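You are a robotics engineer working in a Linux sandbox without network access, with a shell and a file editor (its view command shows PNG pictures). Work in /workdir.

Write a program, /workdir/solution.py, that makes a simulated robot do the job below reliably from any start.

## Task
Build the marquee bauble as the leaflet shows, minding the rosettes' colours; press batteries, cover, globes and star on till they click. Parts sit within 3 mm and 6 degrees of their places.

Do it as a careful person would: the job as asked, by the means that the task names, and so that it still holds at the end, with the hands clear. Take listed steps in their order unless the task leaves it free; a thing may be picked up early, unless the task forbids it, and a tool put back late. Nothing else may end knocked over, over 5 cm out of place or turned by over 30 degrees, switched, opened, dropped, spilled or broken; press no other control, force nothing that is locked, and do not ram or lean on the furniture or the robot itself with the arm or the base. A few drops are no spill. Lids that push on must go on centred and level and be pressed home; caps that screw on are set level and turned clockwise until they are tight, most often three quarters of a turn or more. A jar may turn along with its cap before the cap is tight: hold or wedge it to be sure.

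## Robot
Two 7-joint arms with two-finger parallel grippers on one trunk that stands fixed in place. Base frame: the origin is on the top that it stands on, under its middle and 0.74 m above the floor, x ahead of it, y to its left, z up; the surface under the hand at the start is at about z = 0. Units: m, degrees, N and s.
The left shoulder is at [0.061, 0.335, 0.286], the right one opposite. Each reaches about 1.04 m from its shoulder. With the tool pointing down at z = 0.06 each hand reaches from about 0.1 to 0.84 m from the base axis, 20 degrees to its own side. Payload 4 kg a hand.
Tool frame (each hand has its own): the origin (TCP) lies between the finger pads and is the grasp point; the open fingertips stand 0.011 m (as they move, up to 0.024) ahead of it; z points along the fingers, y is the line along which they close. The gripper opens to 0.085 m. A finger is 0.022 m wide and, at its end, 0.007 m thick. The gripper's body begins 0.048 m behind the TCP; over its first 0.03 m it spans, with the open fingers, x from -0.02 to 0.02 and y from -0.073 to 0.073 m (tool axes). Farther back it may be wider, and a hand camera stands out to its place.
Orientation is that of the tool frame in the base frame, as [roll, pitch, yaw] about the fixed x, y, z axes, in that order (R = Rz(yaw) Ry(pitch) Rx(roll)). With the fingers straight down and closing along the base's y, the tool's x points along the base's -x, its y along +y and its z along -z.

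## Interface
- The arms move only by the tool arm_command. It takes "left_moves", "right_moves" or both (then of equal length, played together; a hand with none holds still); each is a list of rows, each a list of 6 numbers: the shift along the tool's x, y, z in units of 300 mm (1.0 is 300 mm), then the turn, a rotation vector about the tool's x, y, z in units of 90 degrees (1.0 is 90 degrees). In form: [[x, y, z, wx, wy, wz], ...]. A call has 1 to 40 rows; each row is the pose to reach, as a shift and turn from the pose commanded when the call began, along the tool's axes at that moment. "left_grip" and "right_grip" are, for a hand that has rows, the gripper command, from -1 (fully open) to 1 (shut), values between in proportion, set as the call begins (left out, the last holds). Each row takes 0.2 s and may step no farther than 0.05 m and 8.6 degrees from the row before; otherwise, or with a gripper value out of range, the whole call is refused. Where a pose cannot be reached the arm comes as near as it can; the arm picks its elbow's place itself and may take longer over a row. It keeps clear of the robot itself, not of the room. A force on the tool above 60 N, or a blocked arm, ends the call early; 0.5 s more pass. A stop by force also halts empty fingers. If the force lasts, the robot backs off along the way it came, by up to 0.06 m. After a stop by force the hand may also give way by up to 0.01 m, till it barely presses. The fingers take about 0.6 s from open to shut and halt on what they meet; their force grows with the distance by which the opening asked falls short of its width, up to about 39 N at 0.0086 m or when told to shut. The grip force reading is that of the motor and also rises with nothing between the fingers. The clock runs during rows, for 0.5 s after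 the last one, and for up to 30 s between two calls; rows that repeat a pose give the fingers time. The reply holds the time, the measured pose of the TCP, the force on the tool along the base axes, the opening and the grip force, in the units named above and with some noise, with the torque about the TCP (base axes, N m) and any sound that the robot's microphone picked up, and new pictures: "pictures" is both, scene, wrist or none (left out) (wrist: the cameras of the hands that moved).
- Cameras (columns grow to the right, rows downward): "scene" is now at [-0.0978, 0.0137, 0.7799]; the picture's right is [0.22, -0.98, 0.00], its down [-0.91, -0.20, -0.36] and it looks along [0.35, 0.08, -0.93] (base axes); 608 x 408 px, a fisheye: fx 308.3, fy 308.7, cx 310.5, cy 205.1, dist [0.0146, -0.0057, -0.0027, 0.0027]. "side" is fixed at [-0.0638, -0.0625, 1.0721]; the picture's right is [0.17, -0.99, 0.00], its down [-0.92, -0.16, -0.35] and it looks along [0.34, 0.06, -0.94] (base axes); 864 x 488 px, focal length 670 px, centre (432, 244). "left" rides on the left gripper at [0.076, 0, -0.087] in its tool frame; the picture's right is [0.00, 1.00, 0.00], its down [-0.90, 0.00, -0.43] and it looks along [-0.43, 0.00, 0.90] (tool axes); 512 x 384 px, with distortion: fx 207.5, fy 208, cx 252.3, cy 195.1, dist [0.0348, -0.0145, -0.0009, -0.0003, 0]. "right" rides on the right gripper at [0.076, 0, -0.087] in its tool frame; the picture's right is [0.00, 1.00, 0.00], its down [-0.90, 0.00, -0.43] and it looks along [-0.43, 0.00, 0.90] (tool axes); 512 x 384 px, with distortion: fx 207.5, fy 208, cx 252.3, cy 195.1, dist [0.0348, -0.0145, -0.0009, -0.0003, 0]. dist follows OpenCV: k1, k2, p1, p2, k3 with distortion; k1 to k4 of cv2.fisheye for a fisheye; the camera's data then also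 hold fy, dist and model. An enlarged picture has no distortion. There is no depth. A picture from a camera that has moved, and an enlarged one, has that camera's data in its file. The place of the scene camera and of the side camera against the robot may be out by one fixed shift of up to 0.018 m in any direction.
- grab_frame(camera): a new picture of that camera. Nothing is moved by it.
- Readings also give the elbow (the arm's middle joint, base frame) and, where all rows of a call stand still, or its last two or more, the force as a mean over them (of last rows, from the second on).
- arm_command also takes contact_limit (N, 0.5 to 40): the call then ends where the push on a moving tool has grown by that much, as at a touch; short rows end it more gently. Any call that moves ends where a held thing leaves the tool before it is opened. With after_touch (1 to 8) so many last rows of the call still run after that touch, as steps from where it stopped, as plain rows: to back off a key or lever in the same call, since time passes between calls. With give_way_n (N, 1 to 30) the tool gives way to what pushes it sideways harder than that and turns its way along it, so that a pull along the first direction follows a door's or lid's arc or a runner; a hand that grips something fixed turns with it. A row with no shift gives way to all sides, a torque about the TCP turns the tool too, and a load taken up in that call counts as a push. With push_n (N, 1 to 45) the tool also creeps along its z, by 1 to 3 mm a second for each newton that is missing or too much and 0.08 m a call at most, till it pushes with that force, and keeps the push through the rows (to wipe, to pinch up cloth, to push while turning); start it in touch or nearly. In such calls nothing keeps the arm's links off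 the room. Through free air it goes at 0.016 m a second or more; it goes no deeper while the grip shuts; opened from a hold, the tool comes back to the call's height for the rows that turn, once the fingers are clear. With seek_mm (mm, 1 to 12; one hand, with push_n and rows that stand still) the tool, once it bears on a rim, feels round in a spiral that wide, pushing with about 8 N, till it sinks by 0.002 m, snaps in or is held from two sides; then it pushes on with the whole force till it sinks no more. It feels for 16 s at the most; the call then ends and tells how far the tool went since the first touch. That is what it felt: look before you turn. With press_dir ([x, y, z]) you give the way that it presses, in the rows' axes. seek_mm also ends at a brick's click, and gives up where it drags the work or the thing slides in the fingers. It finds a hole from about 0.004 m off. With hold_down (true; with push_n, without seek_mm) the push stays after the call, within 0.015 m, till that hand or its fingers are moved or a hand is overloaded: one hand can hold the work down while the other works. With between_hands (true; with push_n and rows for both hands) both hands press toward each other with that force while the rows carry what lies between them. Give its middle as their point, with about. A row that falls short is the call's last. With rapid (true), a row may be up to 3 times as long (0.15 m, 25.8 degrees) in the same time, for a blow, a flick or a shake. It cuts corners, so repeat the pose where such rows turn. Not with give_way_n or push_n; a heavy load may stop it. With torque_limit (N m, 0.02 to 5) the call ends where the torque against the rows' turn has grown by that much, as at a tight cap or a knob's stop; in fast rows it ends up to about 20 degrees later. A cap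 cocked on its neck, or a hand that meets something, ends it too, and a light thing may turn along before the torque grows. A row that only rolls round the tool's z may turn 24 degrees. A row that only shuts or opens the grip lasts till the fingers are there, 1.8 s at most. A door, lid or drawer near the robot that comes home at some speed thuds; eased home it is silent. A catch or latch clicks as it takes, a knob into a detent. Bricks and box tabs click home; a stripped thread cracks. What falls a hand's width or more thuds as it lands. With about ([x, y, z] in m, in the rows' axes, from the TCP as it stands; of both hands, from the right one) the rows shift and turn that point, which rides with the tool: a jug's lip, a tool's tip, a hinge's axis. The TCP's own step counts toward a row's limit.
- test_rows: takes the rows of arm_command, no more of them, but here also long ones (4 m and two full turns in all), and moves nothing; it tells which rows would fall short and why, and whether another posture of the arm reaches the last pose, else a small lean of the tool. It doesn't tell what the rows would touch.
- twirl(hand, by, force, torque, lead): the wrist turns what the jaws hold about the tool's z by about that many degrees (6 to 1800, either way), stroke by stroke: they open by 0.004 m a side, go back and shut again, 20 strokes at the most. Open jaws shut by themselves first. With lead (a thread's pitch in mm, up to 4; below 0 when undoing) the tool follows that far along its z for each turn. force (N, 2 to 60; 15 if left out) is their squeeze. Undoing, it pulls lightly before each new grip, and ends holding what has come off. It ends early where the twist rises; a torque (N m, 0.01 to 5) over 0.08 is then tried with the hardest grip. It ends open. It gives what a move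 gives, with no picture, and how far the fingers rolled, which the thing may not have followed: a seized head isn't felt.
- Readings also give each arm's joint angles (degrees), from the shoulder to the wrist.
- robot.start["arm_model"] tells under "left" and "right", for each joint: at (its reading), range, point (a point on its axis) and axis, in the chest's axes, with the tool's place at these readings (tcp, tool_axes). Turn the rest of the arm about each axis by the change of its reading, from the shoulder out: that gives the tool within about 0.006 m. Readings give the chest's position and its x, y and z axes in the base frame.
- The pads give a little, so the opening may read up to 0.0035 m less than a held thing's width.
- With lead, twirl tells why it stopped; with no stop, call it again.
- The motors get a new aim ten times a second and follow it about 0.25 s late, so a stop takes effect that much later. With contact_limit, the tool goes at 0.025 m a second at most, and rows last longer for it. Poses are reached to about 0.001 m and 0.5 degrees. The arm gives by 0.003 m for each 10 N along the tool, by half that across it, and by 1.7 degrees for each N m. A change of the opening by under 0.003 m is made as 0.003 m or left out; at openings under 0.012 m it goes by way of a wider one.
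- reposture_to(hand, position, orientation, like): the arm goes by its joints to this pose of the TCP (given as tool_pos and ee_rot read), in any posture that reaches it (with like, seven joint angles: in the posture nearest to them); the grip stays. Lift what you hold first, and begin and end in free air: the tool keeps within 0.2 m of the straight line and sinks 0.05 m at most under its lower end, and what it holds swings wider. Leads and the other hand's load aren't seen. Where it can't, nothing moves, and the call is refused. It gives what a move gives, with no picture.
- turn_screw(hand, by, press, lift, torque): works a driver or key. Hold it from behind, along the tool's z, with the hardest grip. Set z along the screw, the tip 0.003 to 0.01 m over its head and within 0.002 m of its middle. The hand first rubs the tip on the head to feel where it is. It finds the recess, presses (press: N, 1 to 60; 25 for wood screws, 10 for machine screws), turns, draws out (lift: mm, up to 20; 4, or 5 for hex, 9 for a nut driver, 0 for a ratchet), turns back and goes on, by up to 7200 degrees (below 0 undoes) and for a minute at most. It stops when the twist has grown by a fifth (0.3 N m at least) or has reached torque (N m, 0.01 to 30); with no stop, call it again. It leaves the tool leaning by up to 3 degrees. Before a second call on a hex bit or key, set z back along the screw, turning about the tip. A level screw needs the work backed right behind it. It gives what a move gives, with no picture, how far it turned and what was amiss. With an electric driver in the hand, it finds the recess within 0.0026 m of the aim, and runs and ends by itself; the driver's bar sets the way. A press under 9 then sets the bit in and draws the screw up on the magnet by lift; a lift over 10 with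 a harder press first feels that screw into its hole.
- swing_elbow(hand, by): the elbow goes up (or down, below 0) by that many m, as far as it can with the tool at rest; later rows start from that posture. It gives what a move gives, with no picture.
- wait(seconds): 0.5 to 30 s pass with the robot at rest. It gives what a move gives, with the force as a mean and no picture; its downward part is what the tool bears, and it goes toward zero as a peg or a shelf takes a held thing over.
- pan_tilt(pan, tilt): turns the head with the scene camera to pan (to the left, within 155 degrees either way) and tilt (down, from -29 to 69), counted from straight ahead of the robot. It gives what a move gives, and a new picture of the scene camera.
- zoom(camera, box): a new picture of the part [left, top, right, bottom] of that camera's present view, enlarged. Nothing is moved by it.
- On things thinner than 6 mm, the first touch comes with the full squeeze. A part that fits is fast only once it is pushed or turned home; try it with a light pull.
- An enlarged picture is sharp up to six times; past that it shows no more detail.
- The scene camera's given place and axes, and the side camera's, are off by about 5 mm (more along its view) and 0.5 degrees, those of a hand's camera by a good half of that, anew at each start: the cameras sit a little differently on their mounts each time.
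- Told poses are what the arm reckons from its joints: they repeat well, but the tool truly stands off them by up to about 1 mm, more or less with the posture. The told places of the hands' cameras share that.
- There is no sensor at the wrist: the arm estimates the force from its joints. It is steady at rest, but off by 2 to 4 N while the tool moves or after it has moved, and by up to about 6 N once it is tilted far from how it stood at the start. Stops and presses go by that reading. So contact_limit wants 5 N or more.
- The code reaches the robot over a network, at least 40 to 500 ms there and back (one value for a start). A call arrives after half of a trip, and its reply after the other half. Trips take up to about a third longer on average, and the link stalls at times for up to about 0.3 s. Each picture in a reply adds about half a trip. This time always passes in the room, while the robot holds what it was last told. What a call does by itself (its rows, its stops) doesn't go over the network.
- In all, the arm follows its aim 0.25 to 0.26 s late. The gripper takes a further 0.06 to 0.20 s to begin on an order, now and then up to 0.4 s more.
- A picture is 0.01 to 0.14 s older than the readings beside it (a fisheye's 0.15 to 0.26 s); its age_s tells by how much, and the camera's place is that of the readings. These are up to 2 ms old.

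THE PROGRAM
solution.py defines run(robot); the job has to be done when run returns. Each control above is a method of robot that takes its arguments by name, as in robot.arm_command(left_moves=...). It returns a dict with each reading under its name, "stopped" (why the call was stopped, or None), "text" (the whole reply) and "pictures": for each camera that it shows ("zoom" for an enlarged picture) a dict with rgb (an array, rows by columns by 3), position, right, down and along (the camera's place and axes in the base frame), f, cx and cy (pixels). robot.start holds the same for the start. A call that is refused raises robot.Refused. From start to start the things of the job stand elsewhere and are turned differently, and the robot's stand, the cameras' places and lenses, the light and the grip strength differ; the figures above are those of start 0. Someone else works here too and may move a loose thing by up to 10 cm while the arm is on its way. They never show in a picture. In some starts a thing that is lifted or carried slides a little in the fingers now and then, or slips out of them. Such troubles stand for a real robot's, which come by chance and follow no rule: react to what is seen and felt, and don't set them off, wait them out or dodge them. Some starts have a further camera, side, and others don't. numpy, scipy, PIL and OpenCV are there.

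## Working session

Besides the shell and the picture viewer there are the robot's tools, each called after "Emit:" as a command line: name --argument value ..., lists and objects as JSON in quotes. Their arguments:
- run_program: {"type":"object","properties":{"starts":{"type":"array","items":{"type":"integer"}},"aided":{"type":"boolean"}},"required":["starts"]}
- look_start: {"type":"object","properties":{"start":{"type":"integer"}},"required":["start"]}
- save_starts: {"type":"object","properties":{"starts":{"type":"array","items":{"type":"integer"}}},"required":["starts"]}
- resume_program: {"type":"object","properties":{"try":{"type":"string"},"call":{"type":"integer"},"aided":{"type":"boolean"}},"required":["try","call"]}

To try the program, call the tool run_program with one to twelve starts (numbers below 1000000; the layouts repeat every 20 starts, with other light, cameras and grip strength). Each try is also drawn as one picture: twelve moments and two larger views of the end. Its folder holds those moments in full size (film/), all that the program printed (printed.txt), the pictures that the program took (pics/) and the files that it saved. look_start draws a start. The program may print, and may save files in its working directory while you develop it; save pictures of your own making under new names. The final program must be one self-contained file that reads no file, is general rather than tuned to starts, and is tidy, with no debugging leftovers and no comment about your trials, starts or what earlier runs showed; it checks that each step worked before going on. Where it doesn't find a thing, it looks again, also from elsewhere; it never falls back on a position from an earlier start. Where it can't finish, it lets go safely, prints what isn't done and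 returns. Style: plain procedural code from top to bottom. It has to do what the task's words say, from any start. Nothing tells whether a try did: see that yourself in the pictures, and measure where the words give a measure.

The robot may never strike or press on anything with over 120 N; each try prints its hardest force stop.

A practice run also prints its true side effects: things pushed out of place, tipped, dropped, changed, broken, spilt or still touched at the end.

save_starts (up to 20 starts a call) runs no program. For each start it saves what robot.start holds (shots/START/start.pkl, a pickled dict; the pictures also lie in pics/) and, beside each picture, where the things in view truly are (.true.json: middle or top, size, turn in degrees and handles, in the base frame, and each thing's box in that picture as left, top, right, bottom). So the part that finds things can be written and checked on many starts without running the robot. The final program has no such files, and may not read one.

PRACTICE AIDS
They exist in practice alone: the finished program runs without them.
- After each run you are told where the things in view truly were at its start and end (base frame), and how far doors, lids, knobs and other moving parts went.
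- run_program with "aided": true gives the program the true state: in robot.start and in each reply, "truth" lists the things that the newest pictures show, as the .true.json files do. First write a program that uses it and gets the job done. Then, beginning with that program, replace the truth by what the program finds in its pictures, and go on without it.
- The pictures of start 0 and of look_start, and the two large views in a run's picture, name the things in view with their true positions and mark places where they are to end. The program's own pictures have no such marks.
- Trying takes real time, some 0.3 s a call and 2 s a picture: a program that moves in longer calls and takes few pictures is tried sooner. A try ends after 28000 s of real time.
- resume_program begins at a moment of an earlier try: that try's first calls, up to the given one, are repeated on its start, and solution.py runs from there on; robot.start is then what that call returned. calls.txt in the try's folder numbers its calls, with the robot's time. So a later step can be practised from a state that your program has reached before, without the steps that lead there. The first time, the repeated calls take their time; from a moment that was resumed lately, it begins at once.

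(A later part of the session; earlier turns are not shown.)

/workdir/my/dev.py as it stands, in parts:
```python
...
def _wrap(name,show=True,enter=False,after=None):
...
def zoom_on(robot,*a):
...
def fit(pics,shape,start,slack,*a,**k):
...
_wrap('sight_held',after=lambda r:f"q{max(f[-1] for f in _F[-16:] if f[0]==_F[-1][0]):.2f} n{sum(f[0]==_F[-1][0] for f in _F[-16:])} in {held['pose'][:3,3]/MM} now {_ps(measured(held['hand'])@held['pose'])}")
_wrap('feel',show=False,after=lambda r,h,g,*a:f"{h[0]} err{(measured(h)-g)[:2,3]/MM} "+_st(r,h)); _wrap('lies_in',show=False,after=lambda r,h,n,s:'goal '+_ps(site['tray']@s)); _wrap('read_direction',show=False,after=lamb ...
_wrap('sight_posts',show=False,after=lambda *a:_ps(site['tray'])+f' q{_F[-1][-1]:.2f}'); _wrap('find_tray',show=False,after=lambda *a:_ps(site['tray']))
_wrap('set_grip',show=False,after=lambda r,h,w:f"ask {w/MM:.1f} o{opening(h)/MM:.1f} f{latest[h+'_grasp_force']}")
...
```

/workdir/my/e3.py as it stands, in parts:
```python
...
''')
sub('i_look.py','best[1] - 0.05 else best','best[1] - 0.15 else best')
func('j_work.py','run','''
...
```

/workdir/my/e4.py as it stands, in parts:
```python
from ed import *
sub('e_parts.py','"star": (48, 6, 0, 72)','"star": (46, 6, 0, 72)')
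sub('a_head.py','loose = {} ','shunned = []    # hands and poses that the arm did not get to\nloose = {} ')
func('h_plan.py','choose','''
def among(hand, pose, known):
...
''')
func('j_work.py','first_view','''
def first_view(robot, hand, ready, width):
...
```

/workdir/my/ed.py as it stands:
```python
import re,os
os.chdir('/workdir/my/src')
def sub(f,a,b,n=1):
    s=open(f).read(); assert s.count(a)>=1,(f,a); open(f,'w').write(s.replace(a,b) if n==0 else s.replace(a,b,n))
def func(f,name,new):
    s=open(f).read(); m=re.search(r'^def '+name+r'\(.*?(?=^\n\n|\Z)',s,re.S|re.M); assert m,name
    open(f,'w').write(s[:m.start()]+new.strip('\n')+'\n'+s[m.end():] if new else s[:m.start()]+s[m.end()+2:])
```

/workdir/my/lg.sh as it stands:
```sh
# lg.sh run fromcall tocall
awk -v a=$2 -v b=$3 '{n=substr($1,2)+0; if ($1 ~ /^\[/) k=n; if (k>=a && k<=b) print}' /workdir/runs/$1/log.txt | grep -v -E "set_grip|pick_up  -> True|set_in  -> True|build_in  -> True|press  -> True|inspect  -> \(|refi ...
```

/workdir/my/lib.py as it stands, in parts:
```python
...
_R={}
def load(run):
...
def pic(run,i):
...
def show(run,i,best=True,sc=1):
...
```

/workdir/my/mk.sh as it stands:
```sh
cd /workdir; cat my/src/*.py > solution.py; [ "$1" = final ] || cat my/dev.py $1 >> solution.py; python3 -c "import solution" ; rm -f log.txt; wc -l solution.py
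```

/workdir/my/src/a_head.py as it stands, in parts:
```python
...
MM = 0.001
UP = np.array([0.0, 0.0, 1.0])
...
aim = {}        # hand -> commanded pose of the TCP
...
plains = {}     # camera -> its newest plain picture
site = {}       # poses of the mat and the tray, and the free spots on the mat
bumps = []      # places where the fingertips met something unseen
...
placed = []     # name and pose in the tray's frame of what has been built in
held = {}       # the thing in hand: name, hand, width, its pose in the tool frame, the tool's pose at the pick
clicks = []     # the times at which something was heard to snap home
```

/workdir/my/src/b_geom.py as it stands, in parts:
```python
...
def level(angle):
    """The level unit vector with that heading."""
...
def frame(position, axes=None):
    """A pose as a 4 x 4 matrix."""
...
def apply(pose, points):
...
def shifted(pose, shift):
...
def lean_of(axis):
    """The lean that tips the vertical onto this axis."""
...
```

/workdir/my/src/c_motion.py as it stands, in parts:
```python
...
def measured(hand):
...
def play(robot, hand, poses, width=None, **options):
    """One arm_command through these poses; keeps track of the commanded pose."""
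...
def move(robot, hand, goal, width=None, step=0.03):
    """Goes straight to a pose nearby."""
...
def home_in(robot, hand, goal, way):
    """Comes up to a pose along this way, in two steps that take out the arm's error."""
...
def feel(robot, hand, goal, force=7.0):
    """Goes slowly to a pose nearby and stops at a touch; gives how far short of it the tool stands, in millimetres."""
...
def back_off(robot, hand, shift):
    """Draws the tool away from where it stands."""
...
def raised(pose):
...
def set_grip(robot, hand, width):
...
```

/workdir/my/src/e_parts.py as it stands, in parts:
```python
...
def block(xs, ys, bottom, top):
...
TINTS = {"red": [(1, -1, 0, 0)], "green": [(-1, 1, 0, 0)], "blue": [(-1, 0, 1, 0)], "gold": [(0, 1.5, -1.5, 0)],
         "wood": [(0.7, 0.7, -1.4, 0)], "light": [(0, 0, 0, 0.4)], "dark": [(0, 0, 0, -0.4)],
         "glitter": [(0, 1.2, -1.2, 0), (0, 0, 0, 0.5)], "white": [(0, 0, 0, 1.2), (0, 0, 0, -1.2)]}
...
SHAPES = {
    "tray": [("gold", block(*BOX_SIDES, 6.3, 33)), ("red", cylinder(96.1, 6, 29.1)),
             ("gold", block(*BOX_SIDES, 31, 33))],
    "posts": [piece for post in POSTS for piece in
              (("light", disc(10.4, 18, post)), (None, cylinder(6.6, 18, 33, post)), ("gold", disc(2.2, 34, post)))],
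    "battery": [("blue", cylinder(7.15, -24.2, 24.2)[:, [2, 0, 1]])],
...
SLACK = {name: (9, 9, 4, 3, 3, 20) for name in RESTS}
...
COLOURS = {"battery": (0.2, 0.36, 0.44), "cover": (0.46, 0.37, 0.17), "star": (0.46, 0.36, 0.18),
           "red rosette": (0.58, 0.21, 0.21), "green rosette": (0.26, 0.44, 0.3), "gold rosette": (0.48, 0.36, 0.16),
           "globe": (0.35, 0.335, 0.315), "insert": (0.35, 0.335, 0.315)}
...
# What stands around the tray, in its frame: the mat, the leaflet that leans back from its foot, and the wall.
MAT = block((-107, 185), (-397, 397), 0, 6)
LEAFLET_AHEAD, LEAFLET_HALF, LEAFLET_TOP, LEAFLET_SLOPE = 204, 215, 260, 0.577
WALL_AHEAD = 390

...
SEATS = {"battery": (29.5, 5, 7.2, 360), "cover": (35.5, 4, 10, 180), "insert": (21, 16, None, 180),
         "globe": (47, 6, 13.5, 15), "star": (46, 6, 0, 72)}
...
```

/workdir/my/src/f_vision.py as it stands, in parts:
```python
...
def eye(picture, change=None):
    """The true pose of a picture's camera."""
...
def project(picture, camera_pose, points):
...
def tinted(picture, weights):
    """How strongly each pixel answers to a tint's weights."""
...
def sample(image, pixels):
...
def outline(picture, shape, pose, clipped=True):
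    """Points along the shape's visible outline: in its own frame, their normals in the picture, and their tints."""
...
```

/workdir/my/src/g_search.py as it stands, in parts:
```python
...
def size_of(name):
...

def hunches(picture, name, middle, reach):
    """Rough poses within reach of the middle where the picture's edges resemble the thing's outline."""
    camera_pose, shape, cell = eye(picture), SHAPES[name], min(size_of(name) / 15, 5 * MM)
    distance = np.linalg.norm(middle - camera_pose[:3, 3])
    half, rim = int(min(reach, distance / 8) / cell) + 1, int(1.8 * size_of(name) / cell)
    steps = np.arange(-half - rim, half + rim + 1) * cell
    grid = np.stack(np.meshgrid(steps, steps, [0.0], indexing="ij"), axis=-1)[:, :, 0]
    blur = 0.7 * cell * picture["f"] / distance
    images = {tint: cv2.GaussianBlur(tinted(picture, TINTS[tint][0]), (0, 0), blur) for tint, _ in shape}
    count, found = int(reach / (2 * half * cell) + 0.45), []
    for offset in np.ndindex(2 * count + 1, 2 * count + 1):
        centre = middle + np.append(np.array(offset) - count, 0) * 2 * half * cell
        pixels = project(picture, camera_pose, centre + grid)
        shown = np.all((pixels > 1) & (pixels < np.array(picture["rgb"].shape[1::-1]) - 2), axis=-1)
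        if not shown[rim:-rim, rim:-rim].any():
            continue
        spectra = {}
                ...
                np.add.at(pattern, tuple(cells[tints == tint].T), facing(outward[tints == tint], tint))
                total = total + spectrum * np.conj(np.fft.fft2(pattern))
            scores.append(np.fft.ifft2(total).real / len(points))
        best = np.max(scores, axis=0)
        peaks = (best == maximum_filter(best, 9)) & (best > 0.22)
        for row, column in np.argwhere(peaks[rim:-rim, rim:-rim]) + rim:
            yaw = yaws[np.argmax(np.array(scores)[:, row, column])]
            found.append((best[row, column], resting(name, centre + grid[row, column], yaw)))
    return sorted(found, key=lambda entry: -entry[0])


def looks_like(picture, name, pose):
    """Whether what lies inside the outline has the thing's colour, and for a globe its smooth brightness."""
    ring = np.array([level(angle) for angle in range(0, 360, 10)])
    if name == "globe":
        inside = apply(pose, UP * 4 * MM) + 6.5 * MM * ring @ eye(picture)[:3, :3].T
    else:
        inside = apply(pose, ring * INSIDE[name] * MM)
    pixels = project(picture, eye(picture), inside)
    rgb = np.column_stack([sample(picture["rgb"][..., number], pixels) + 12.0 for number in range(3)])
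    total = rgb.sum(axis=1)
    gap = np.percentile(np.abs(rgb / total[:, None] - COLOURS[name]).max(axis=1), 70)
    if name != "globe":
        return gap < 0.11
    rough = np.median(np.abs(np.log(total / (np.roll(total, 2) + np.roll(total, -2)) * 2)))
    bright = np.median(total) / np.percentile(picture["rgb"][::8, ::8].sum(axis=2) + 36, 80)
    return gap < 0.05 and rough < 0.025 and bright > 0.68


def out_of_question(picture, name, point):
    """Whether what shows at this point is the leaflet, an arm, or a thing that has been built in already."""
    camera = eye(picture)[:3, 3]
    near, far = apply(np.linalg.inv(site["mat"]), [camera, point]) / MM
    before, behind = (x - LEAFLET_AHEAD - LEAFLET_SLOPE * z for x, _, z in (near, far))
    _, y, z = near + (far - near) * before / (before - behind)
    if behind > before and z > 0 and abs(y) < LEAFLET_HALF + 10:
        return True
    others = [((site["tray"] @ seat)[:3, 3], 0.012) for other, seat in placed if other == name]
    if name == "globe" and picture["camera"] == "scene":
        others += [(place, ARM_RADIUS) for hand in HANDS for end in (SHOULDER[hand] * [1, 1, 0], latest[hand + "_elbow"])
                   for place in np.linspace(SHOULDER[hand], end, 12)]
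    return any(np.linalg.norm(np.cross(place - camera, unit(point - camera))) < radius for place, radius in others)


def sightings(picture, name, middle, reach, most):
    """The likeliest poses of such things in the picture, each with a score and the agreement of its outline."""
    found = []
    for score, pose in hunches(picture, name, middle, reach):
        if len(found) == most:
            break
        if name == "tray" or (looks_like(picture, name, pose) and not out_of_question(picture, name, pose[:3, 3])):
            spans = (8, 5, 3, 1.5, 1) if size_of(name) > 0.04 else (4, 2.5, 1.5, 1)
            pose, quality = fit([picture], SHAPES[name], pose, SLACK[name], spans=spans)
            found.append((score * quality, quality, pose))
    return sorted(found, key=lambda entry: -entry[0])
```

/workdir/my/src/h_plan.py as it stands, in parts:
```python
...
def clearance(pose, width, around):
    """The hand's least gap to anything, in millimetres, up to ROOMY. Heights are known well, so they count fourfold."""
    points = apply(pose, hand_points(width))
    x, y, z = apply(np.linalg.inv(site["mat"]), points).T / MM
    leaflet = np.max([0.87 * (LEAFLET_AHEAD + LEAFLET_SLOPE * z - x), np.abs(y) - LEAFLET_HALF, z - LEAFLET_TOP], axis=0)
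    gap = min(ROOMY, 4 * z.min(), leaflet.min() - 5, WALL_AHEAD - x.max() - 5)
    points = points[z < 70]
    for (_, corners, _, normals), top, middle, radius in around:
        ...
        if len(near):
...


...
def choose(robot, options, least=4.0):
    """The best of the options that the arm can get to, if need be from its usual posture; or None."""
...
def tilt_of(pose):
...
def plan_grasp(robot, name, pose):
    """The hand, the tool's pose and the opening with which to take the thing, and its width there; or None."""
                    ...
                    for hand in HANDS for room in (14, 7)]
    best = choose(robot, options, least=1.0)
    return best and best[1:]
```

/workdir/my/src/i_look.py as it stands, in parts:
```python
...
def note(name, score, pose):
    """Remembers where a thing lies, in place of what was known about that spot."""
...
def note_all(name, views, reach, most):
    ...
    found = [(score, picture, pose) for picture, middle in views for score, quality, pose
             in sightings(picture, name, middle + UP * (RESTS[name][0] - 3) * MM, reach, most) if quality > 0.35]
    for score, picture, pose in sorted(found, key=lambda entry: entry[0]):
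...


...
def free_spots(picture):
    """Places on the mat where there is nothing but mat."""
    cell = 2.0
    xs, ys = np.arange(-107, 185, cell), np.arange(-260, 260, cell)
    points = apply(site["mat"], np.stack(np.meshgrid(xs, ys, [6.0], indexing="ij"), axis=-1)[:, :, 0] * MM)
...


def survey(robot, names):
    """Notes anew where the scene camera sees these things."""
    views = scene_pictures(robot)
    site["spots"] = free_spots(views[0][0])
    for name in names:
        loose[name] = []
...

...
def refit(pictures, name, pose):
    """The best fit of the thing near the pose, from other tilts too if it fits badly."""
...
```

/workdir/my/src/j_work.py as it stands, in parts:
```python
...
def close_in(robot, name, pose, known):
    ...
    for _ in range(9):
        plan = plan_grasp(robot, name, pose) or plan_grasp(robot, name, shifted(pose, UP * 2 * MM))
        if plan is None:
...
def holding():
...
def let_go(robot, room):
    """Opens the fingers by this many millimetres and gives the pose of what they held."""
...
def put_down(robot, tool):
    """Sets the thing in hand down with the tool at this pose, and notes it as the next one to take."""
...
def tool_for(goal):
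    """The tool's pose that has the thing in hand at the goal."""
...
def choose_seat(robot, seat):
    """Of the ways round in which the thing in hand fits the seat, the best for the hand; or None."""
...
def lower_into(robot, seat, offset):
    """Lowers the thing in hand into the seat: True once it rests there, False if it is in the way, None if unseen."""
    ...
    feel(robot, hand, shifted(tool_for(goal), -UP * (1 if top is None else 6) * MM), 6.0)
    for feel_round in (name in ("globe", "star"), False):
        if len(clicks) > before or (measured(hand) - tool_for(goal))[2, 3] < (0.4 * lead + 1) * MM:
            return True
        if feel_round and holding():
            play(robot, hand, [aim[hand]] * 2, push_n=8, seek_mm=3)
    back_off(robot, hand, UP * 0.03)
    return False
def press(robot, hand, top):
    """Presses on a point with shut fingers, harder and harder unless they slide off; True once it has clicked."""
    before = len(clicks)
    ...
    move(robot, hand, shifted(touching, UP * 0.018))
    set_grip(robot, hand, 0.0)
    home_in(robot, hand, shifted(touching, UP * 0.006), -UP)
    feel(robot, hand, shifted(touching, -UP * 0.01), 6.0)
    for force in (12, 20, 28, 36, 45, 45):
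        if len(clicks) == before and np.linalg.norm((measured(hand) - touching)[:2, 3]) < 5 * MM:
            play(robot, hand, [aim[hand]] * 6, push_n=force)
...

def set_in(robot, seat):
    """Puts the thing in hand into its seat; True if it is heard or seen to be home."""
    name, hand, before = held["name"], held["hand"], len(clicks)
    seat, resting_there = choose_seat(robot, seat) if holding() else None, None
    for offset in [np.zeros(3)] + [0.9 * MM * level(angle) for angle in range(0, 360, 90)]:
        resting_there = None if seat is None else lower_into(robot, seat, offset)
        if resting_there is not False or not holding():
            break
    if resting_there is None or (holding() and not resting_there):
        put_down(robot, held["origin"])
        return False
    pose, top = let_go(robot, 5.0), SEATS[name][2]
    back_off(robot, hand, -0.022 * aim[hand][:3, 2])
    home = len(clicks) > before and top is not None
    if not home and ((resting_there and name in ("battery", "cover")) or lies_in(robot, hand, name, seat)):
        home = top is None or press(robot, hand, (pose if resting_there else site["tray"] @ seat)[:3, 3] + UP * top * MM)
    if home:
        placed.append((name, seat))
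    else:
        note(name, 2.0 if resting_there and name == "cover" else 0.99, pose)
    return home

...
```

View /workdir/my/t1.png

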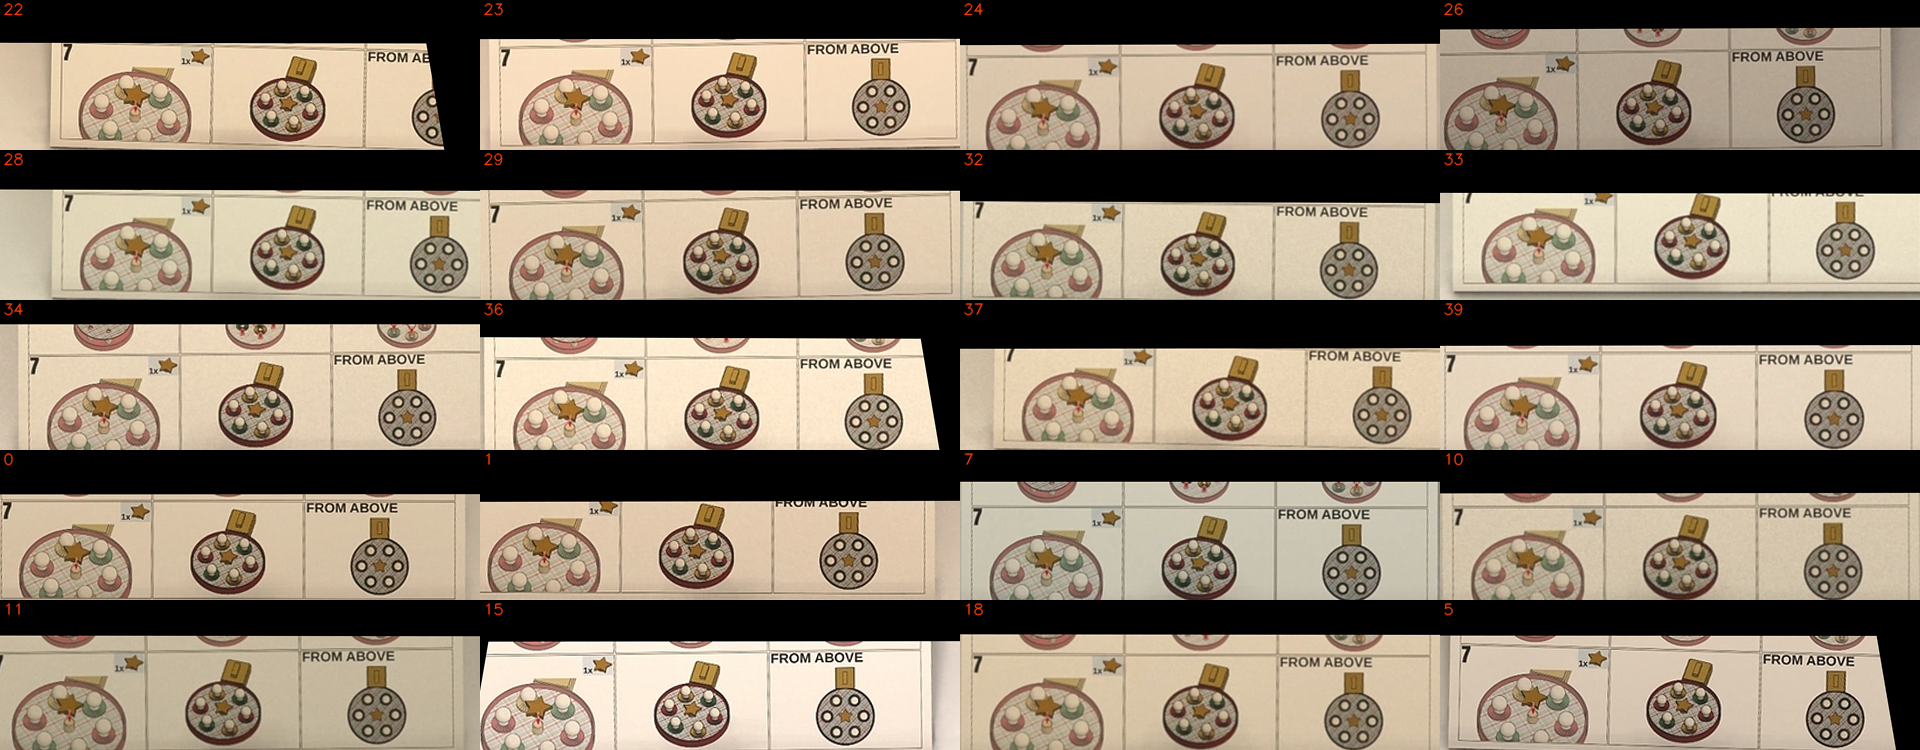

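```bash
cd /workdir/my; cat > /tmp/e1.py <<'EOF'
import sys; sys.path.insert(0,'/workdir/my')
from ed import *
sub('e_parts.py','MAT = block((-107, 185), (-397, 397), 0, 6)','MAT = block((-119, 179), (-401, 401), 0, 6)')
sub('e_parts.py','LEAFLET_AHEAD, LEAFLET_HALF, LEAFLET_TOP, LEAFLET_SLOPE = 204, 215, 260, 0.577\n','LEAFLET_AHEAD, LEAFLET_HALF, LEAFLET_TOP, LEAFLET_SLOPE = 198, 215, 260, 0.577\nLEAFLET_LINES = (-201, -67, 67, 201)\n')
sub('a_head.py','# poses of the mat and the tray, and','# poses of the mat, the leaflet and the tray, and')
sub('h_plan.py','x, y, z = apply(np.linalg.inv(site["mat"]), points).T / MM','x, y, z = apply(np.linalg.inv(site["leaflet"]), points).T / MM')
sub('g_search.py','near, far = apply(np.linalg.inv(site["mat"]), [camera, point]) / MM','near, far = apply(np.linalg.inv(site["leaflet"]), [camera, point]) / MM')
sub('i_look.py','xs, ys = np.arange(-107, 185, cell), np.arange(-260, 260, cell)','xs, ys = np.arange(-115, 175, cell), np.arange(-260, 260, cell)')
sub('i_look.py','def survey(robot, names):','''def leaflet_pose(picture):
    """The mat's pose, shifted sideways to where the lines between the leaflet's panels show."""
    heights, ys = np.meshgrid(np.arange(15, 65), np.arange(-290, 291), indexing="ij")
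    points = apply(site["mat"], np.stack([LEAFLET_AHEAD + LEAFLET_SLOPE * heights, ys, heights], axis=-1) * MM)
    light = sample(tinted(picture, TINTS["light"][0]), project(picture, eye(picture), points))
    darker = np.minimum(np.roll(light, 4, axis=1), np.roll(light, -4, axis=1)) - light
    lines = np.percentile(maximum_filter(darker, (1, 5)), 30, axis=0)
    shift = max(range(-70, 71), key=lambda y: np.interp(np.add(LEAFLET_LINES, y), ys[0], lines).sum())
    return site["mat"] @ frame([0, shift * MM, 0])


def survey(robot, names):''')
sub('i_look.py','''    site["spots"] = free_spots(views[0][0])
''','''    site["spots"], site["leaflet"] = free_spots(views[0][0]), leaflet_pose(views[0][0])
''')
# star under glare
sub('g_search.py','def hunches(picture, name, middle, reach):','def hunches(picture, name, middle, reach, variant):')
sub('g_search.py','tinted(picture, TINTS[tint][0]), (0, 0), blur)','tinted(picture, TINTS[tint][variant]), (0, 0), blur)')
sub('g_search.py','''    return sorted(found, key=lambda entry: -entry[0])


def looks_like''','''    return found


def looks_like''')
sub('g_search.py','''    gap = np.percentile(np.abs(rgb / total[:, None] - COLOURS[name]).max(axis=1), 70)
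''','''    glare = (rgb[:, 0] > 255) & (name == "star")
    gap = np.percentile(np.abs(rgb / total[:, None] - COLOURS[name]).max(axis=1) * ~glare, 70)
''')
func('g_search.py','sightings','''
def sightings(picture, name, middle, reach, most):
    """The likeliest poses of such things in the picture, each with a score and the agreement of its outline."""
    found, variants = [], range(2 if name == "star" else 1)
    rough = [entry for variant in variants for entry in hunches(picture, name, middle, reach, variant)]
    for score, pose in sorted(rough, key=lambda entry: -entry[0]):
        if len(found) == most:
            break
        if name == "tray" or (looks_like(picture, name, pose) and not out_of_question(picture, name, pose[:3, 3])):
            spans = (8, 5, 3, 1.5, 1) if size_of(name) > 0.04 else (4, 2.5, 1.5, 1)
            pose, quality = fit([picture], SHAPES[name], pose, SLACK[name], spans=spans)
            found.append((score * quality, quality, pose))
    return sorted(found, key=lambda entry: -entry[0])
''')
sub('h_plan.py','best = choose(robot, options, least=1.0)\n','best = choose(robot, options, least=1.0) or choose(robot, options, least=-4.0)\n')
sub('j_work.py','plan = plan_grasp(robot, name, pose) or plan_grasp(robot, name, shifted(pose, UP * 2 * MM))','plan = plan_grasp(robot, name, pose) or plan_grasp(robot, name, shifted(pose, UP * 2 * MM))')
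sub('j_work.py','''    for feel_round in (name in ("globe", "star"), False):
        if len(clicks) > before or (measured(hand) - tool_for(goal))[2, 3] < (0.4 * lead + 1) * MM:
            return True
        if feel_round and holding():
            play(robot, hand, [aim[hand]] * 2, push_n=8, seek_mm=3)
''','''    for coaxing in ({"push_n": 8}, {"push_n": 8, "seek_mm": 2}, None):
        if len(clicks) > before or (measured(hand) - tool_for(goal))[2, 3] < (0.4 * lead + 1) * MM:
            return True
        if coaxing and name in ("globe", "star") and holding():
            play(robot, hand, [aim[hand]] * 5, **coaxing)
''')
sub('j_work.py','''    """Presses on a point with shut fingers, harder and harder unless they slide off; True once it has clicked."""''','''    """Presses on a point with both fingertips, harder and harder unless they slide off; True once it has clicked."""''')
sub('j_work.py','''    set_grip(robot, hand, 0.0)
    home_in(robot, hand, shifted(touching''','''    set_grip(robot, hand, 5 * MM)
    home_in(robot, hand, shifted(touching''')
func('j_work.py','lies_in','''
def seen_in(robot, hand, name, seat):
    """The thing's pose, if a look shows it lying in its seat; else None."""
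    goal = site["tray"] @ seat
    move(robot, hand, raised(shifted(aim[hand], -0.03 * aim[hand][:3, 0])), 0.06)
    pose, quality = refit([zoom_on(robot, hand, goal[:3, 3], size_of(name) + 0.012)], name, goal)
    aside, above = np.linalg.norm((pose - goal)[:2, 3]) / MM, abs((pose - goal)[2, 3]) / MM
    return pose if quality > 0.55 and above < 4 and aside < 8 and tilt_of(pose) < 8 else None


def drive_home(robot, hand, name, seat, pose):
    """Sees that the thing which was let go over its seat lies in it, and presses it if it is one that clicks."""
    top = SEATS[name][2]
    if name in ("battery", "cover") and press(robot, hand, pose[:3, 3] + UP * top * MM):
        return True
    for _ in range(0 if name == "cover" else 2):
        pose = seen_in(robot, hand, name, seat)
        if pose is None:
            return False
        if top is None or press(robot, hand, pose[:3, 3] + UP * top * MM):
            return True
    return False
''')
func('j_work.py','set_in','''
def set_in(robot, seat):
    """Puts the thing in hand into its seat; True if it is heard or seen to be home."""
    name, hand, before = held["name"], held["hand"], len(clicks)
    seat, resting_there = choose_seat(robot, seat) if holding() else None, None
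    for offset in [np.zeros(3)] + [0.9 * MM * level(angle) for angle in range(0, 360, 90)]:
        resting_there = None if seat is None else lower_into(robot, seat, offset)
        if resting_there is not False or not holding():
            break
    if resting_there is None or (holding() and not resting_there):
        put_down(robot, held["origin"])
        return False
    pose = let_go(robot, 5.0)
    back_off(robot, hand, -0.022 * aim[hand][:3, 2])
    home = (len(clicks) > before and SEATS[name][2] is not None) or drive_home(robot, hand, name, seat, pose)
    if home:
        placed.append((name, seat))
    else:
        note(name, 2.0 if name == "cover" else 0.99, pose)
    return home
''')
sub('../dev.py',"_wrap('lies_in'","_wrap('seen_in'")
sub('../dev.py',"_wrap('find_tray'","_wrap('leaflet_pose',show=False); _wrap('find_tray'")
EOF
python3 /tmp/e1.py; sh mk.sh; cat > /tmp/a.py <<'EOF'
import sys; sys.path.insert(0,'/workdir/my')
from lib import *
import lib
runs=[f'017_start{s}' for s in (22,23,24,26,28,29,32,33,34,36,37,39)]+[f'016_start{s}' for s in (0,1,7,10,11,15,18)]+['015_start5']
for run in runs:
    D=load(run); site.update(D['site'])
    ids=[p['id'] for p in D['pics'] if p['camera']=='scene'][3::3]
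    print(run,[round((np.linalg.inv(site['mat'])@leaflet_pose(pic(run,i)))[1,3]/MM) for i in ids]); lib._R.clear()
run='017_start36'; D=load(run); site.update(D['site']); site['leaflet']=site['mat']; placed[:]=D['placed']
for i in (776,777,785):
    print([(round(s,2),round(q,2),ps[:3,3]/MM,lean_of(ps[:3,2])) for s,q,ps in sightings(pic(run,i),'star',np.array([.2191,.1243,.014]),0.04,3)])
EOF
python3 /tmp/a.py
```

```text
1523 solution.py
017_start22 [-42, -42, -42, -42, -42, -42, -42, -42]
017_start23 [-7, -7, -7, -7, -7, -7]
017_start24 [2, 2, 2, 2, 2, 2]
017_start26 [23, 23, 23, 24, 24, 24]
017_start28 [-43, -44, -44]
017_start29 [-1, -1, -1, -1, -1, -1, -1, -1]
017_start32 [0, 0, 0, 0, 0, 0]
017_start33 [-12, -10, -10, -12, -12, -12]
017_start34 [-14, -14, -14, -14, -14, -14, -14]
017_start36 [-1, -1, -1, -1, -1, -1, -1, -1]
017_start37 [-28, -28, -28, -28, -28, -28, -28]
017_start39 [1, 1, 1, 1, 1, 1]
016_start0 [10, 10, 10, 10, 10, 10, 10]
016_start1 [21, 21, 21, 21, 21, 21, 21]
016_start7 [0, 0, 0, 0, 0, 0]
016_start10 [-1, -1, -1, -1, -1, -1]
016_start11 [14, 14, 14, 14, 14, 14]
016_start15 [23, 23, 23, 23, 23, 23]
016_start18 [-2, -2, -2, -2, -2, -2]
015_start5 [-2, -4, -4, -4, -4, -4]
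[(np.float64(0.74), np.float64(0.99), array([221.15, 126.12,  16.67]), array([-0.87, -0.12])), (np.float64(0.26), np.float64(0.99), array([221.16, 126.13,  16.66]), array([-0.87, -0.12]))]
[(np.float64(0.74), np.float64(1.0), array([221.25, 125.87,  15.16]), array([-0.21, -0.06])), (np.float64(0.21), np.float64(0.91), array([221.35, 126.17,  15.03]), array([-0.22, -0.07]))]
[(np.float64(0.75), np.float64(0.99), array([221.26, 126.24,  16.6 ]), array([-0.86, -0.13])), (np.float64(0.27), np.float64(0.99), array([221.26, 126.24,  16.6 ]), array([-0.86, -0.13]))]
```

```bash
cd /workdir/my; cat > /tmp/e1.py <<'EOF'
import sys; sys.path.insert(0,'/workdir/my')
from ed import *
sub('j_work.py','''    feel(robot, hand, shifted(touching, -UP * 0.01), 6.0)
    for force in (12, 20, 28, 36, 45, 45):
        if len(clicks) == before and np.linalg.norm''','''    met = feel(robot, hand, shifted(touching, -UP * 0.01), 6.0) > 3
    for force in (12, 20, 28, 36, 45, 45):
        if met and len(clicks) == before and np.linalg.norm''')
EOF
python3 /tmp/e1.py; sh mk.sh; cat > odd.py <<'EOF'
# odd.py RUN : one line per start with what was out of the ordinary
import re,glob,sys
for f in sorted(glob.glob(f'/workdir/runs/{sys.argv[1]}_start*/log.txt')):
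    out=[];name='';L=open(f).read().split('\n')
    for l in L:
        n=re.match(r'\[(\d+)',l); n=n.group(1) if n else '?'
        m=re.search(r'build_in (\w+( rosette)?) \[',l)
        if m: name=m.group(1)[:3]
        for pat,t in (('lose','LOSE'),('TRAVEL FAILED','TF'),(r'pick_up +-> False','pF'),(r'set_in +-> False','SF'),(r'press +-> False','PRF'),(r'sweep \(','SWEEP'),('seek_mm','seek'),(r"'push_n': 8}",'push'),(r'(seen|lies)_in +-> (None|False)','unseen'),(r'sight_seat +-> False','noseat'),(r'sight_held +-> None','noheld'),('passed its limit','LIMIT'),('Traceback','CRASH'),('left the tool|leaves the tool|slip','SLIP'),('~reposture','rp')):
            if re.search(pat,l): out.append(f'{name}{n}:{t}')
        m=re.search(r'sight_held +-> pic\d+ q(\S+) n(\d+)',l)
        if m and (float(m.group(1))<0.7): out.append(f'{name}{n}:heldq{m.group(1)}')
    print(f.split('/')[3][9:],' '.join(out))
EOF
python3 odd.py 017 | cut -c1-700; python3 odd.py 016 | cut -c1-400
```

```text
1523 solution.py
22 glo544:pF glo616:rp glo658:pF glo666:pF glo675:pF glo696:rp glo698:rp glo740:rp glo742:rp glo763:pF glo770:pF glo800:rp glo802:rp glo850:rp glo852:rp glo876:pF glo947:noseat
23 cov144:PRF cov144:SF
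24 glo685:seek
26 glo606:seek glo669:seek sta791:seek
28 bat98:PRF bat98:SF bat98:pF bat105:pF bat116:pF bat121:pF bat126:pF bat131:pF bat136:pF bat136:SWEEP bat176:pF bat181:pF bat186:pF bat191:pF bat196:pF bat201:pF bat206:pF bat211:pF
29 red334:SLIP red337:LOSE red338:SF red341:pF glo495:rp glo627:PRF glo627:SF glo690:pF glo754:pF glo754:pF glo762:pF glo770:pF glo793:rp glo795:rp glo836:rp glo838:rp glo859:pF glo865:pF sta1040:seek
32 
33 glo559:seek
34 bat82:SLIP bat85:LOSE bat86:SF bat86:pF bat92:pF bat103:pF glo439:seek glo788:PRF glo788:SF
36 sta777:pF sta777:pF sta786:pF sta792:pF sta792:pF sta792:pF sta792:SWEEP sta839:pF sta844:pF sta850:pF sta855:pF sta855:pF sta864:pF sta870:pF sta870:pF
37 bat45:SLIP bat48:LOSE bat49:SF bat49:pF bat90:pF bat101:pF bat106:pF glo480:seek glo636:heldq0.62 glo686:seek
39 gol223:rp glo711:seek glo716:unseen glo716:SF sta782:seek
0 glo409:rp glo685:pF glo707:rp glo709:rp glo752:rp glo754:rp glo775:pF glo781:pF glo790:pF glo799:pF
1 gol215:rp gol312:SLIP gol315:LOSE gol316:SF gol319:pF glo748:SLIP glo749:LOSE sta847:heldq0.63 sta858:heldq0.67 sta869:heldq0.66 sta889:SF
10 glo652:SLIP glo714:rp
11 glo622:SF glo749:unseen glo749:SF
15 glo728:pF
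18 glo677:LIMIT glo685:pF glo696:rp
3 cov143:PRF cov143:SF cov145:pF cov151:pF cov151:pF cov155:pF cov160:pF cov160:pF cov165:pF cov165:SWEEP cov205:pF cov209:pF cov214:pF cov214:pF cov219:pF cov219:pF
4 gol217:rp
6 red262:heldq0.67 red397:SF red422:LOSE red423:SF red426:pF red435:pF red435:SWEEP red480:pF red489:pF
7 sta762:heldq0.63
8 glo668:pF glo674:pF glo680:pF glo702:rp glo704:rp glo746:rp glo748:rp glo769:pF sta911:noseat sta917:noseat sta922:SF sta927:pF sta936:pF sta943:pF sta948:pF sta953:pF sta953:SWEEP sta999:pF sta1004:pF sta1013:pF sta1019:pF sta1024:pF
9 cov143:PRF cov143:SF cov146:pF cov152:pF cov152:pF cov157:pF cov161:pF cov161:pF cov166:pF cov166:SWEEP cov206:pF cov210:pF cov210:pF
```

```bash
cd /workdir; f(){ echo "== $1"; sh my/lg.sh $1 $2 $3 175 | grep -v plan_grasp | head -${4:-16}; }; f 017_start29 329 356 12; f 017_start34 78 130 24; f 017_start37 42 66 10; f 016_start1 742 760 8; f 016_start10 648 662 8; f 017_start23 119 175 24
```

```text
== 017_start29
[329] feel -> 0.39 r err[0.5 -0.] at [402.4 -340.3 34.9]y135.0l[-0.3 0.1] F[0.4 -0.7 3.1] o54.0 q7 74 
[332] set_in [0. 60. 23.]y0.0l[0. 0.]
[334] ~ {} [400.8 -141. 124.5] F [-0.1 0.6 1.4] None stopped in row 5 (right hand): the held thing left the tool; the comma 
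[336] sight_seat -> True [352.4 -20. 0.]y-0.8l[-0. 0.] q1.00 pic[336] 
[337] put_down [402.4 -340.3 34.9]y135.0l[-0.3 0.1]
[337] lose 
[338] set_in -> False 
[338] pick_up red rosette [353.2 39.8 36.5]y59.4l[0. 0.] False
[340] inspect -> None 
[341] inspect -> None 
[341] pick_up -> False 
[341] survey 
== 017_start34
[79] set_in [114.1 0. 29.5]y-90.0l[0. 0.]
[80] sight_held -> pic80 q1.00 n1 in [-0.5 -0.5 21.9] now [275.3 320.9 104.9]y90.3l[0.1 0.2] 
[80] read_direction -> None [275.3 320.9 104.9]y-89.7l[0.1 0.2] 
[82] ~ {} [442.4 84.1 125.1] F [-0.1 1.4 0.1] heard: thud stopped in row 7 (left hand): the held thing left the tool; the comman 
[84] sight_seat -> True [356.3 -15.3 -0.]y-0.3l[-0. -0.] q0.70 pic[84] 
[85] put_down [277.8 321. 34.2]y-89.6l[9.6 -0.2]
[85] lose 
[86] set_in -> False 
[86] pick_up battery [470.4 -16.3 7.2]y-90.3l[0. 0.] False
[86] pick_up -> False 
[86] pick_up battery [230.8 -561.7 7.2]y142.9l[-0. 0.] False
[91] refit -> ([218.5 -513.9 48.2]y87.6l[6.8 12.8],0.783) (pic91) 
[91] refit -> ([217.4 -526.8 48.8]y85.1l[14.9 0.],0.723) (pic91) 
[91] inspect -> None 
[92] inspect -> None 
[92] pick_up -> False 
[92] pick_up battery [284.2 -583.7 7.2]y165.7l[-0. 0.] False
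[96] refit -> ([264.8 -567.5 72.7]y161.5l[-7.8 13.3],0.73) (pic96) 
[96] inspect -> None 
[97] refit -> ([212.6 -497.1 8.3]y83.1l[0.1 -0.],0.789) (pic97) 
[97] refit -> ([211.3 -510.4 9.]y76.9l[-9.1 -11.9],0.706) (pic97) 
[102] refit -> ([203.1 -531.7 39.5]y84.6l[0. 0.7],0.799) (pic102) 
[102] refit -> ([203.1 -531.7 39.5]y84.6l[0. 0.7],0.799) (pic102) 
[102] inspect -> None 
== 017_start37
[42] set_in [139.5 0. 29.5]y-90.0l[0. 0.]
[43] sight_held -> pic43 q0.99 n1 in [-0.7 0.8 20.3] now [271.4 231.3 104.9]y90.6l[0.1 -0.6] 
[43] read_direction -> None [271.4 231.3 104.9]y-89.4l[0.1 -0.6] 
[45] ~ {} [384.2 119.8 124.3] F [-0.3 1.3 0.] None stopped in row 4 (left hand): the held thing left the tool; the comman 
[47] sight_seat -> True [351.8 -13.9 -0.]y-0.1l[-0. 0.] q0.94 pic[47] 
[48] put_down [272.9 228.7 32.9]y-89.7l[0. -5.3]
[48] lose 
[49] set_in -> False 
[49] pick_up battery [490.6 -14.2 13.2]y-90.3l[0. 0.] False
[49] pick_up -> False 
== 016_start1
[743] feel -> -0.0323 r err[0.6 -0.3] at [443.6 -450.3 28.9]y-5.7l[0.4 -5.9] F[-1.3 2. 3.5] o41.0 q7 -16 
[746] stand_up 
[747] put_down [364.5 -152.5 36.5]y105.0l[-0. -0.]
[748] ~ {} [364.5 -152.4 124.3] F [0.2 2.1 1.4] heard: thud stopped in row 9 (right hand): the held thing left the tool; the comma
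[749] lose 
[750] pick_up globe [364.9 -152.8 19.5]y39.7l[63.1 52.4] False
[754] refit -> ([375.1 -161.8 18.9]y-70.3l[27.6 -75.1],1) (pic754) 
[758] refit -> ([374.2 -162.1 18.5]y-69.4l[28. -75.],0.849) (pic754,pic758) 
== 016_start10
[650] feel -> 0.373 r err[-0.3 -0.3] at [289.9 -147.5 43.7]y120.0l[-0. -0.1] F[-0.6 1.4 1.6] o42.7 q7 22 
[652] ~ {} [290.1 -147.2 57.3] F [-1.4 0.2 0.8] None stopped in row 3 (right hand): the held thing left the tool; the comma
[659] refit -> ([289.8 -146.9 26.4]y0.0l[0. 0.],0.937) (pic659) 
== 017_start23
[120] set_in [126.8 0. 35.5]y0.0l[0. 0.]
[123] sight_seat -> True [351.7 -14.4 0.]y-0.3l[-0. -0.] q0.56 pic[123] 
[126] sight_held -> pic126 q1.00 n1 in [-0.2 -0.1 26.4] now [453. -14.7 54.6]y-0.3l[0.1 0.1] 
[129] feel -> 4.96 l err[-0. -0.8] at [478.2 -15.9 60.9]y179.7l[-0.1 -0.3] F[-1.8 0.5 4.] o13.9 q7 143 
[131] press left [478.4 -15.8 44.5]
[136] feel -> 11.4 l err[0.9 0.2] at [479.3 -15.6 69.9]y179.7l[-0.2 0.2] F[-0.2 0.8 3.5] o0.0 q7 143 
[137] ~ {'push_n': 12} [479.3 -15.5 69.8] F [-1. 2.7 11.1] None 
[138] ~ {'push_n': 20} [479.3 -15.6 69.7] F [-3.3 4.7 19.7] None 
[139] ~ {'push_n': 28} [479.5 -15.8 69.7] F [-5.7 6.8 28.3] None 
[140] ~ {'push_n': 36} [479.7 -16. 69.7] F [-7.8 8.6 35.2] None 
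[141] ~ {'push_n': 45} [480. -16.6 69.5] F [-10.5 9.2 43.7] None 
[142] ~ {'push_n': 45} [480.3 -16.9 69.5] F [-9.1 8.9 43.4] None 
[144] press -> False 
[144] set_in -> False 
[144] pick_up cover [478.4 -15.8 34.5]y-0.4l[0.1 -0.3] True
[150] feel -> 0.505 l err[0. -0.3] at [478.5 -16.3 61.5]y179.6l[0.3 -0.2] F[1. -0.9 3.1] o28.1 q7 142 
[153] set_in [126.8 0. 35.5]y0.0l[0. 0.]
[156] sight_seat -> True [349.9 -15.3 0.]y-0.5l[-0. -0.] q0.95 pic[156] 
[159] sight_held -> pic159 q1.00 n1 in [-1. -0.1 27.] now [452.3 -16.4 55.]y-0.5l[-0.4 0.1] 
[162] feel -> 6.96 l err[0.1 -0.5] at [476. -16.8 63.5]y179.6l[0.6 0.2] F[-0.1 0.4 1.8] o13.9 q7 142 
[164] press left [476.7 -17. 46.5]
[169] feel -> 11 l err[0.6 0.1] at [477.3 -16.9 71.4]y179.6l[-0.2 -0.1] F[-0.3 0.7 4.4] o0.0 q7 141 
[170] ~ {'push_n': 12} [477.5 -17.1 71.2] F [-2.2 2.6 12.3] None 
[171] ~ {'push_n': 20} [477.3 -16.9 70.1] F [-4. 4.9 20.] heard: snap 
```

```bash
cd /workdir; f(){ echo "== $1"; sh my/lg.sh $1 $2 $3 175 | grep -v plan_grasp | head -${4:-16}; }; f 017_start29 612 660 20; f 017_start34 772 800 16; f 017_start22 640 800 45
```

```text
== 017_start29
[612] feel -> 5.19 r err[-0.2 -0.] at [303.7 -48.4 62.8]y29.1l[8.6 4.9] F[-1.2 0.7 4.6] o25.2 q7 -17 
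[616] refit -> ([300.5 -50.3 46.4]y0.0l[0. 0.],0.809) (pic616) 
[616] lies_in -> True goal [301.4 -50.3 47.]y29.2l[-0. 0.] 
[616] press right [301.2 -50.4 59.7]
[621] feel -> 8.68 r err[0.6 0.8] at [301.8 -49.6 82.4]y29.1l[-0.2 -0.3] F[-0.7 -0.6 1.1] o0.0 q7 -22 
[622] ~ {'push_n': 12} [302.4 -49.5 81.9] F [0. -2. 12.] None 
[623] ~ {'push_n': 20} [304.9 -48.9 81.9] F [1.2 -2.3 20.6] None 
[624] ~ {'push_n': 28} [305. -48.6 81.7] F [0.4 -2.8 28.] None 
[625] ~ {'push_n': 36} [305.8 -47.8 81.4] F [1.5 -5.2 36.5] None 
[627] press -> False 
[627] set_in -> False 
[627] pick_up globe [301.2 -50.4 46.2]y29.2l[-0. 0.2] False
[629] refit -> ([300.3 -49.1 46.6]y33.8l[66.8 47.4],0.981) (pic629) 
[633] refit -> ([300.4 -49.2 46.3]y9.2l[72.5 17.8],0.957) (pic629,pic633) 
[636] refit -> ([301.1 -48.8 46.9]y8.4l[72.1 17.7],0.955) (pic633,pic636) 
[641] feel -> -0.385 r err[0.2 -0.] at [307.2 -47.4 62.3]y13.9l[20.4 5.] F[0.8 -1.2 5.] o41.3 q7 -21 
[644] stand_up 
[645] put_down [268.1 98.9 35.7]y-13.5l[-51.8 12.5]
[648] feel -> 2.65 r err[-0.2 0.2] at [267.9 99.1 37.9]y-13.6l[-52. 12.9] F[-0.8 4.1 -0.4] o24.7 q7 -146 
[650] pick_up globe [280.7 95.9 27.8]y-15.2l[-0.3 0.3] True
== 017_start34
[772] feel -> 7.42 r err[0. -0.1] at [358.6 50.2 65.]y120.0l[0.1 0.3] F[-1.6 1.1 2.7] o26.3 q7 48 
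[776] refit -> ([359.2 50.4 48.8]y-0.0l[-0. 0.],0.918) (pic776) 
[776] lies_in -> True goal [359.6 50.3 47.]y14.6l[-0. 0.] 
[776] press right [359.6 50.2 61.9]
[781] feel -> 8.57 r err[0. 0.1] at [359.6 50.3 84.5]y119.9l[0. -0.2] F[-1. 1. 1.4] o0.0 q7 49 
[782] ~ {'push_n': 12} [359.8 50.8 84.] F [-2.2 -0.7 11.9] None 
[783] ~ {'push_n': 20} [361. 52.5 83.1] F [-2.6 -0.9 20.5] None 
[784] ~ {'push_n': 28} [361.2 53.3 83.2] F [-2.9 -2.9 28.4] None 
[785] ~ {'push_n': 36} [361.7 54.1 82.8] F [-3.6 -4.1 35.5] None 
[786] ~ {'push_n': 45} [362.1 54.8 83.] F [-4.3 -5.4 44.3] None 
[788] press -> False 
[788] set_in -> False 
[788] pick_up globe [359.6 50.2 48.4]y14.7l[0. 0.1] False
[790] refit -> ([359.4 51.2 47.2]y-0.0l[-0. 0.],0.941) (pic790) 
[793] refit -> ([359.5 50.9 47.]y-0.0l[0. 0.],0.939) (pic790,pic793) 
[798] feel -> 0.355 r err[-0.4 -0.] at [359.1 50.9 64.4]y120.0l[0.2 0.1] F[-1.1 1.3 0.] o41.2 q7 48 
== 017_start22
[642] refit -> ([302.8 -87.6 48.9]y0.0l[0. 0.],0.918) (pic642) 
[642] lies_in -> True goal [302.9 -87.3 47.]y-15.5l[-0. 0.] 
[642] press right [303.4 -87. 61.4]
[647] feel -> 9.67 r err[0.7 0.5] at [304.1 -86.5 85.1]y134.6l[-0. -0.1] F[-0.6 -1.2 1.8] o0.0 q7 54 
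[648] ~ {'push_n': 12} [304.5 -86.1 84.7] F [-2. -3.2 12.6] None 
[649] ~ {'push_n': 20} [304.8 -85.5 84.2] F [-1.1 -2.7 19.2] None 
[650] ~ {'push_n': 28} [304.5 -85.7 83.5] F [-2.9 -4.6 30.2] heard: snap 
[652] build_in globe [0. 60. 47.]y0.0l[0. 0.]
[652] pick_up globe [522.1 -172.3 19.5]y-88.8l[0.8 -82.5] False
[657] inspect -> None cpu3
[658] inspect -> None cpu3
[658] pick_up -> False 
[658] pick_up globe [716.6 -442.7 13.5]y89.1l[0.8 82.6] False
[665] inspect -> None 
[666] inspect -> None cpu3
[666] pick_up -> False 
[666] pick_up globe [392.7 -639.5 13.5]y96.7l[-9.6 81.5] False
[674] inspect -> None cpu3
[675] refit -> ([404.9 -732.9 13.7]y27.5l[72.9 37.6],0.63) (pic675) 
[675] refit -> ([432.3 -722.7 13.1]y81.2l[13.7 80.5],0.6) (pic675) 
[675] inspect -> None cpu3
[675] pick_up -> False 
[675] pick_up globe [50.4 -42.1 13.5]y6.1l[81.5 8.3] False
[677] ~test_rows: left hand (row 14: the arm would meet the robot's body; short by 0.041 m and 0.0 degrees; 
[678] ~test_rows: right hand (row 13: the arm would meet the robot's body; short by 0.044 m and 0.0 degrees;
[679] ~test_rows: left hand (row 14: the arm would meet the robot's body; short by 0.031 m and 0.0 degrees; 
[680] ~test_rows: right hand (row 13: the arm would meet the robot's body; short by 0.037 m and 0.0 degrees;
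[681] ~test_rows: right hand (row 13: the arm would meet the robot's body; short by 0.047 m and 0.0 degrees;
[682] ~test_rows: left hand (row 14: the arm would meet the robot's body; short by 0.044 m and 0.0 degrees; 
[683] ~test_rows: left hand (row 12: the arm would meet the robot's body; short by 0.018 m and 2.0 degrees; 
[684] ~test_rows: right hand (row 12: the arm would meet the robot's body; short by 0.004 m and 1.0 degrees;
[685] ~test_rows: left hand (row 14: the arm would meet the robot's body; short by 0.038 m and 0.0 degrees; 
[686] ~test_rows: left hand (row 14: the arm would meet the robot's body; short by 0.039 m and 0.0 degrees; 
[687] ~test_rows: right hand (row 13: the arm would meet the robot's body; short by 0.044 m and 0.0 degrees;
[688] ~test_rows: right hand (row 13: the arm would meet the robot's body; short by 0.043 m and 0.0 degrees;
[689] ~test_rows: left hand (row 12: the arm would meet the robot's body; short by 0.052 m and 7.0 degrees; 
[690] ~test_rows: right hand (row 12: the arm would meet the robot's body; short by 0.024 m and 4.0 degrees;
[691] ~test_rows: left hand (row 13: the arm would meet the robot's body; short by 0.037 m and 6.0 degrees; 
[692] ~test_rows: left hand (row 14: the arm would meet the robot's body; short by 0.039 m and 0.0 degrees; 
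[693] ~test_rows: right hand (row 13: the arm would meet the robot's body; short by 0.05 m and 0.0 degrees; 
[694] ~test_rows: right hand (row 13: the arm would meet the robot's body; short by 0.044 m and 0.0 degrees;
[695] ~test_rows: left hand (row 14: the arm would meet the robot's body; short by 0.041 m and 0.0 degrees; 
[696] ~reposture
[697] ~test_rows: right hand (row 13: the arm would meet the robot's body; short by 0.044 m and 0.0 degrees;
[698] ~reposture
```

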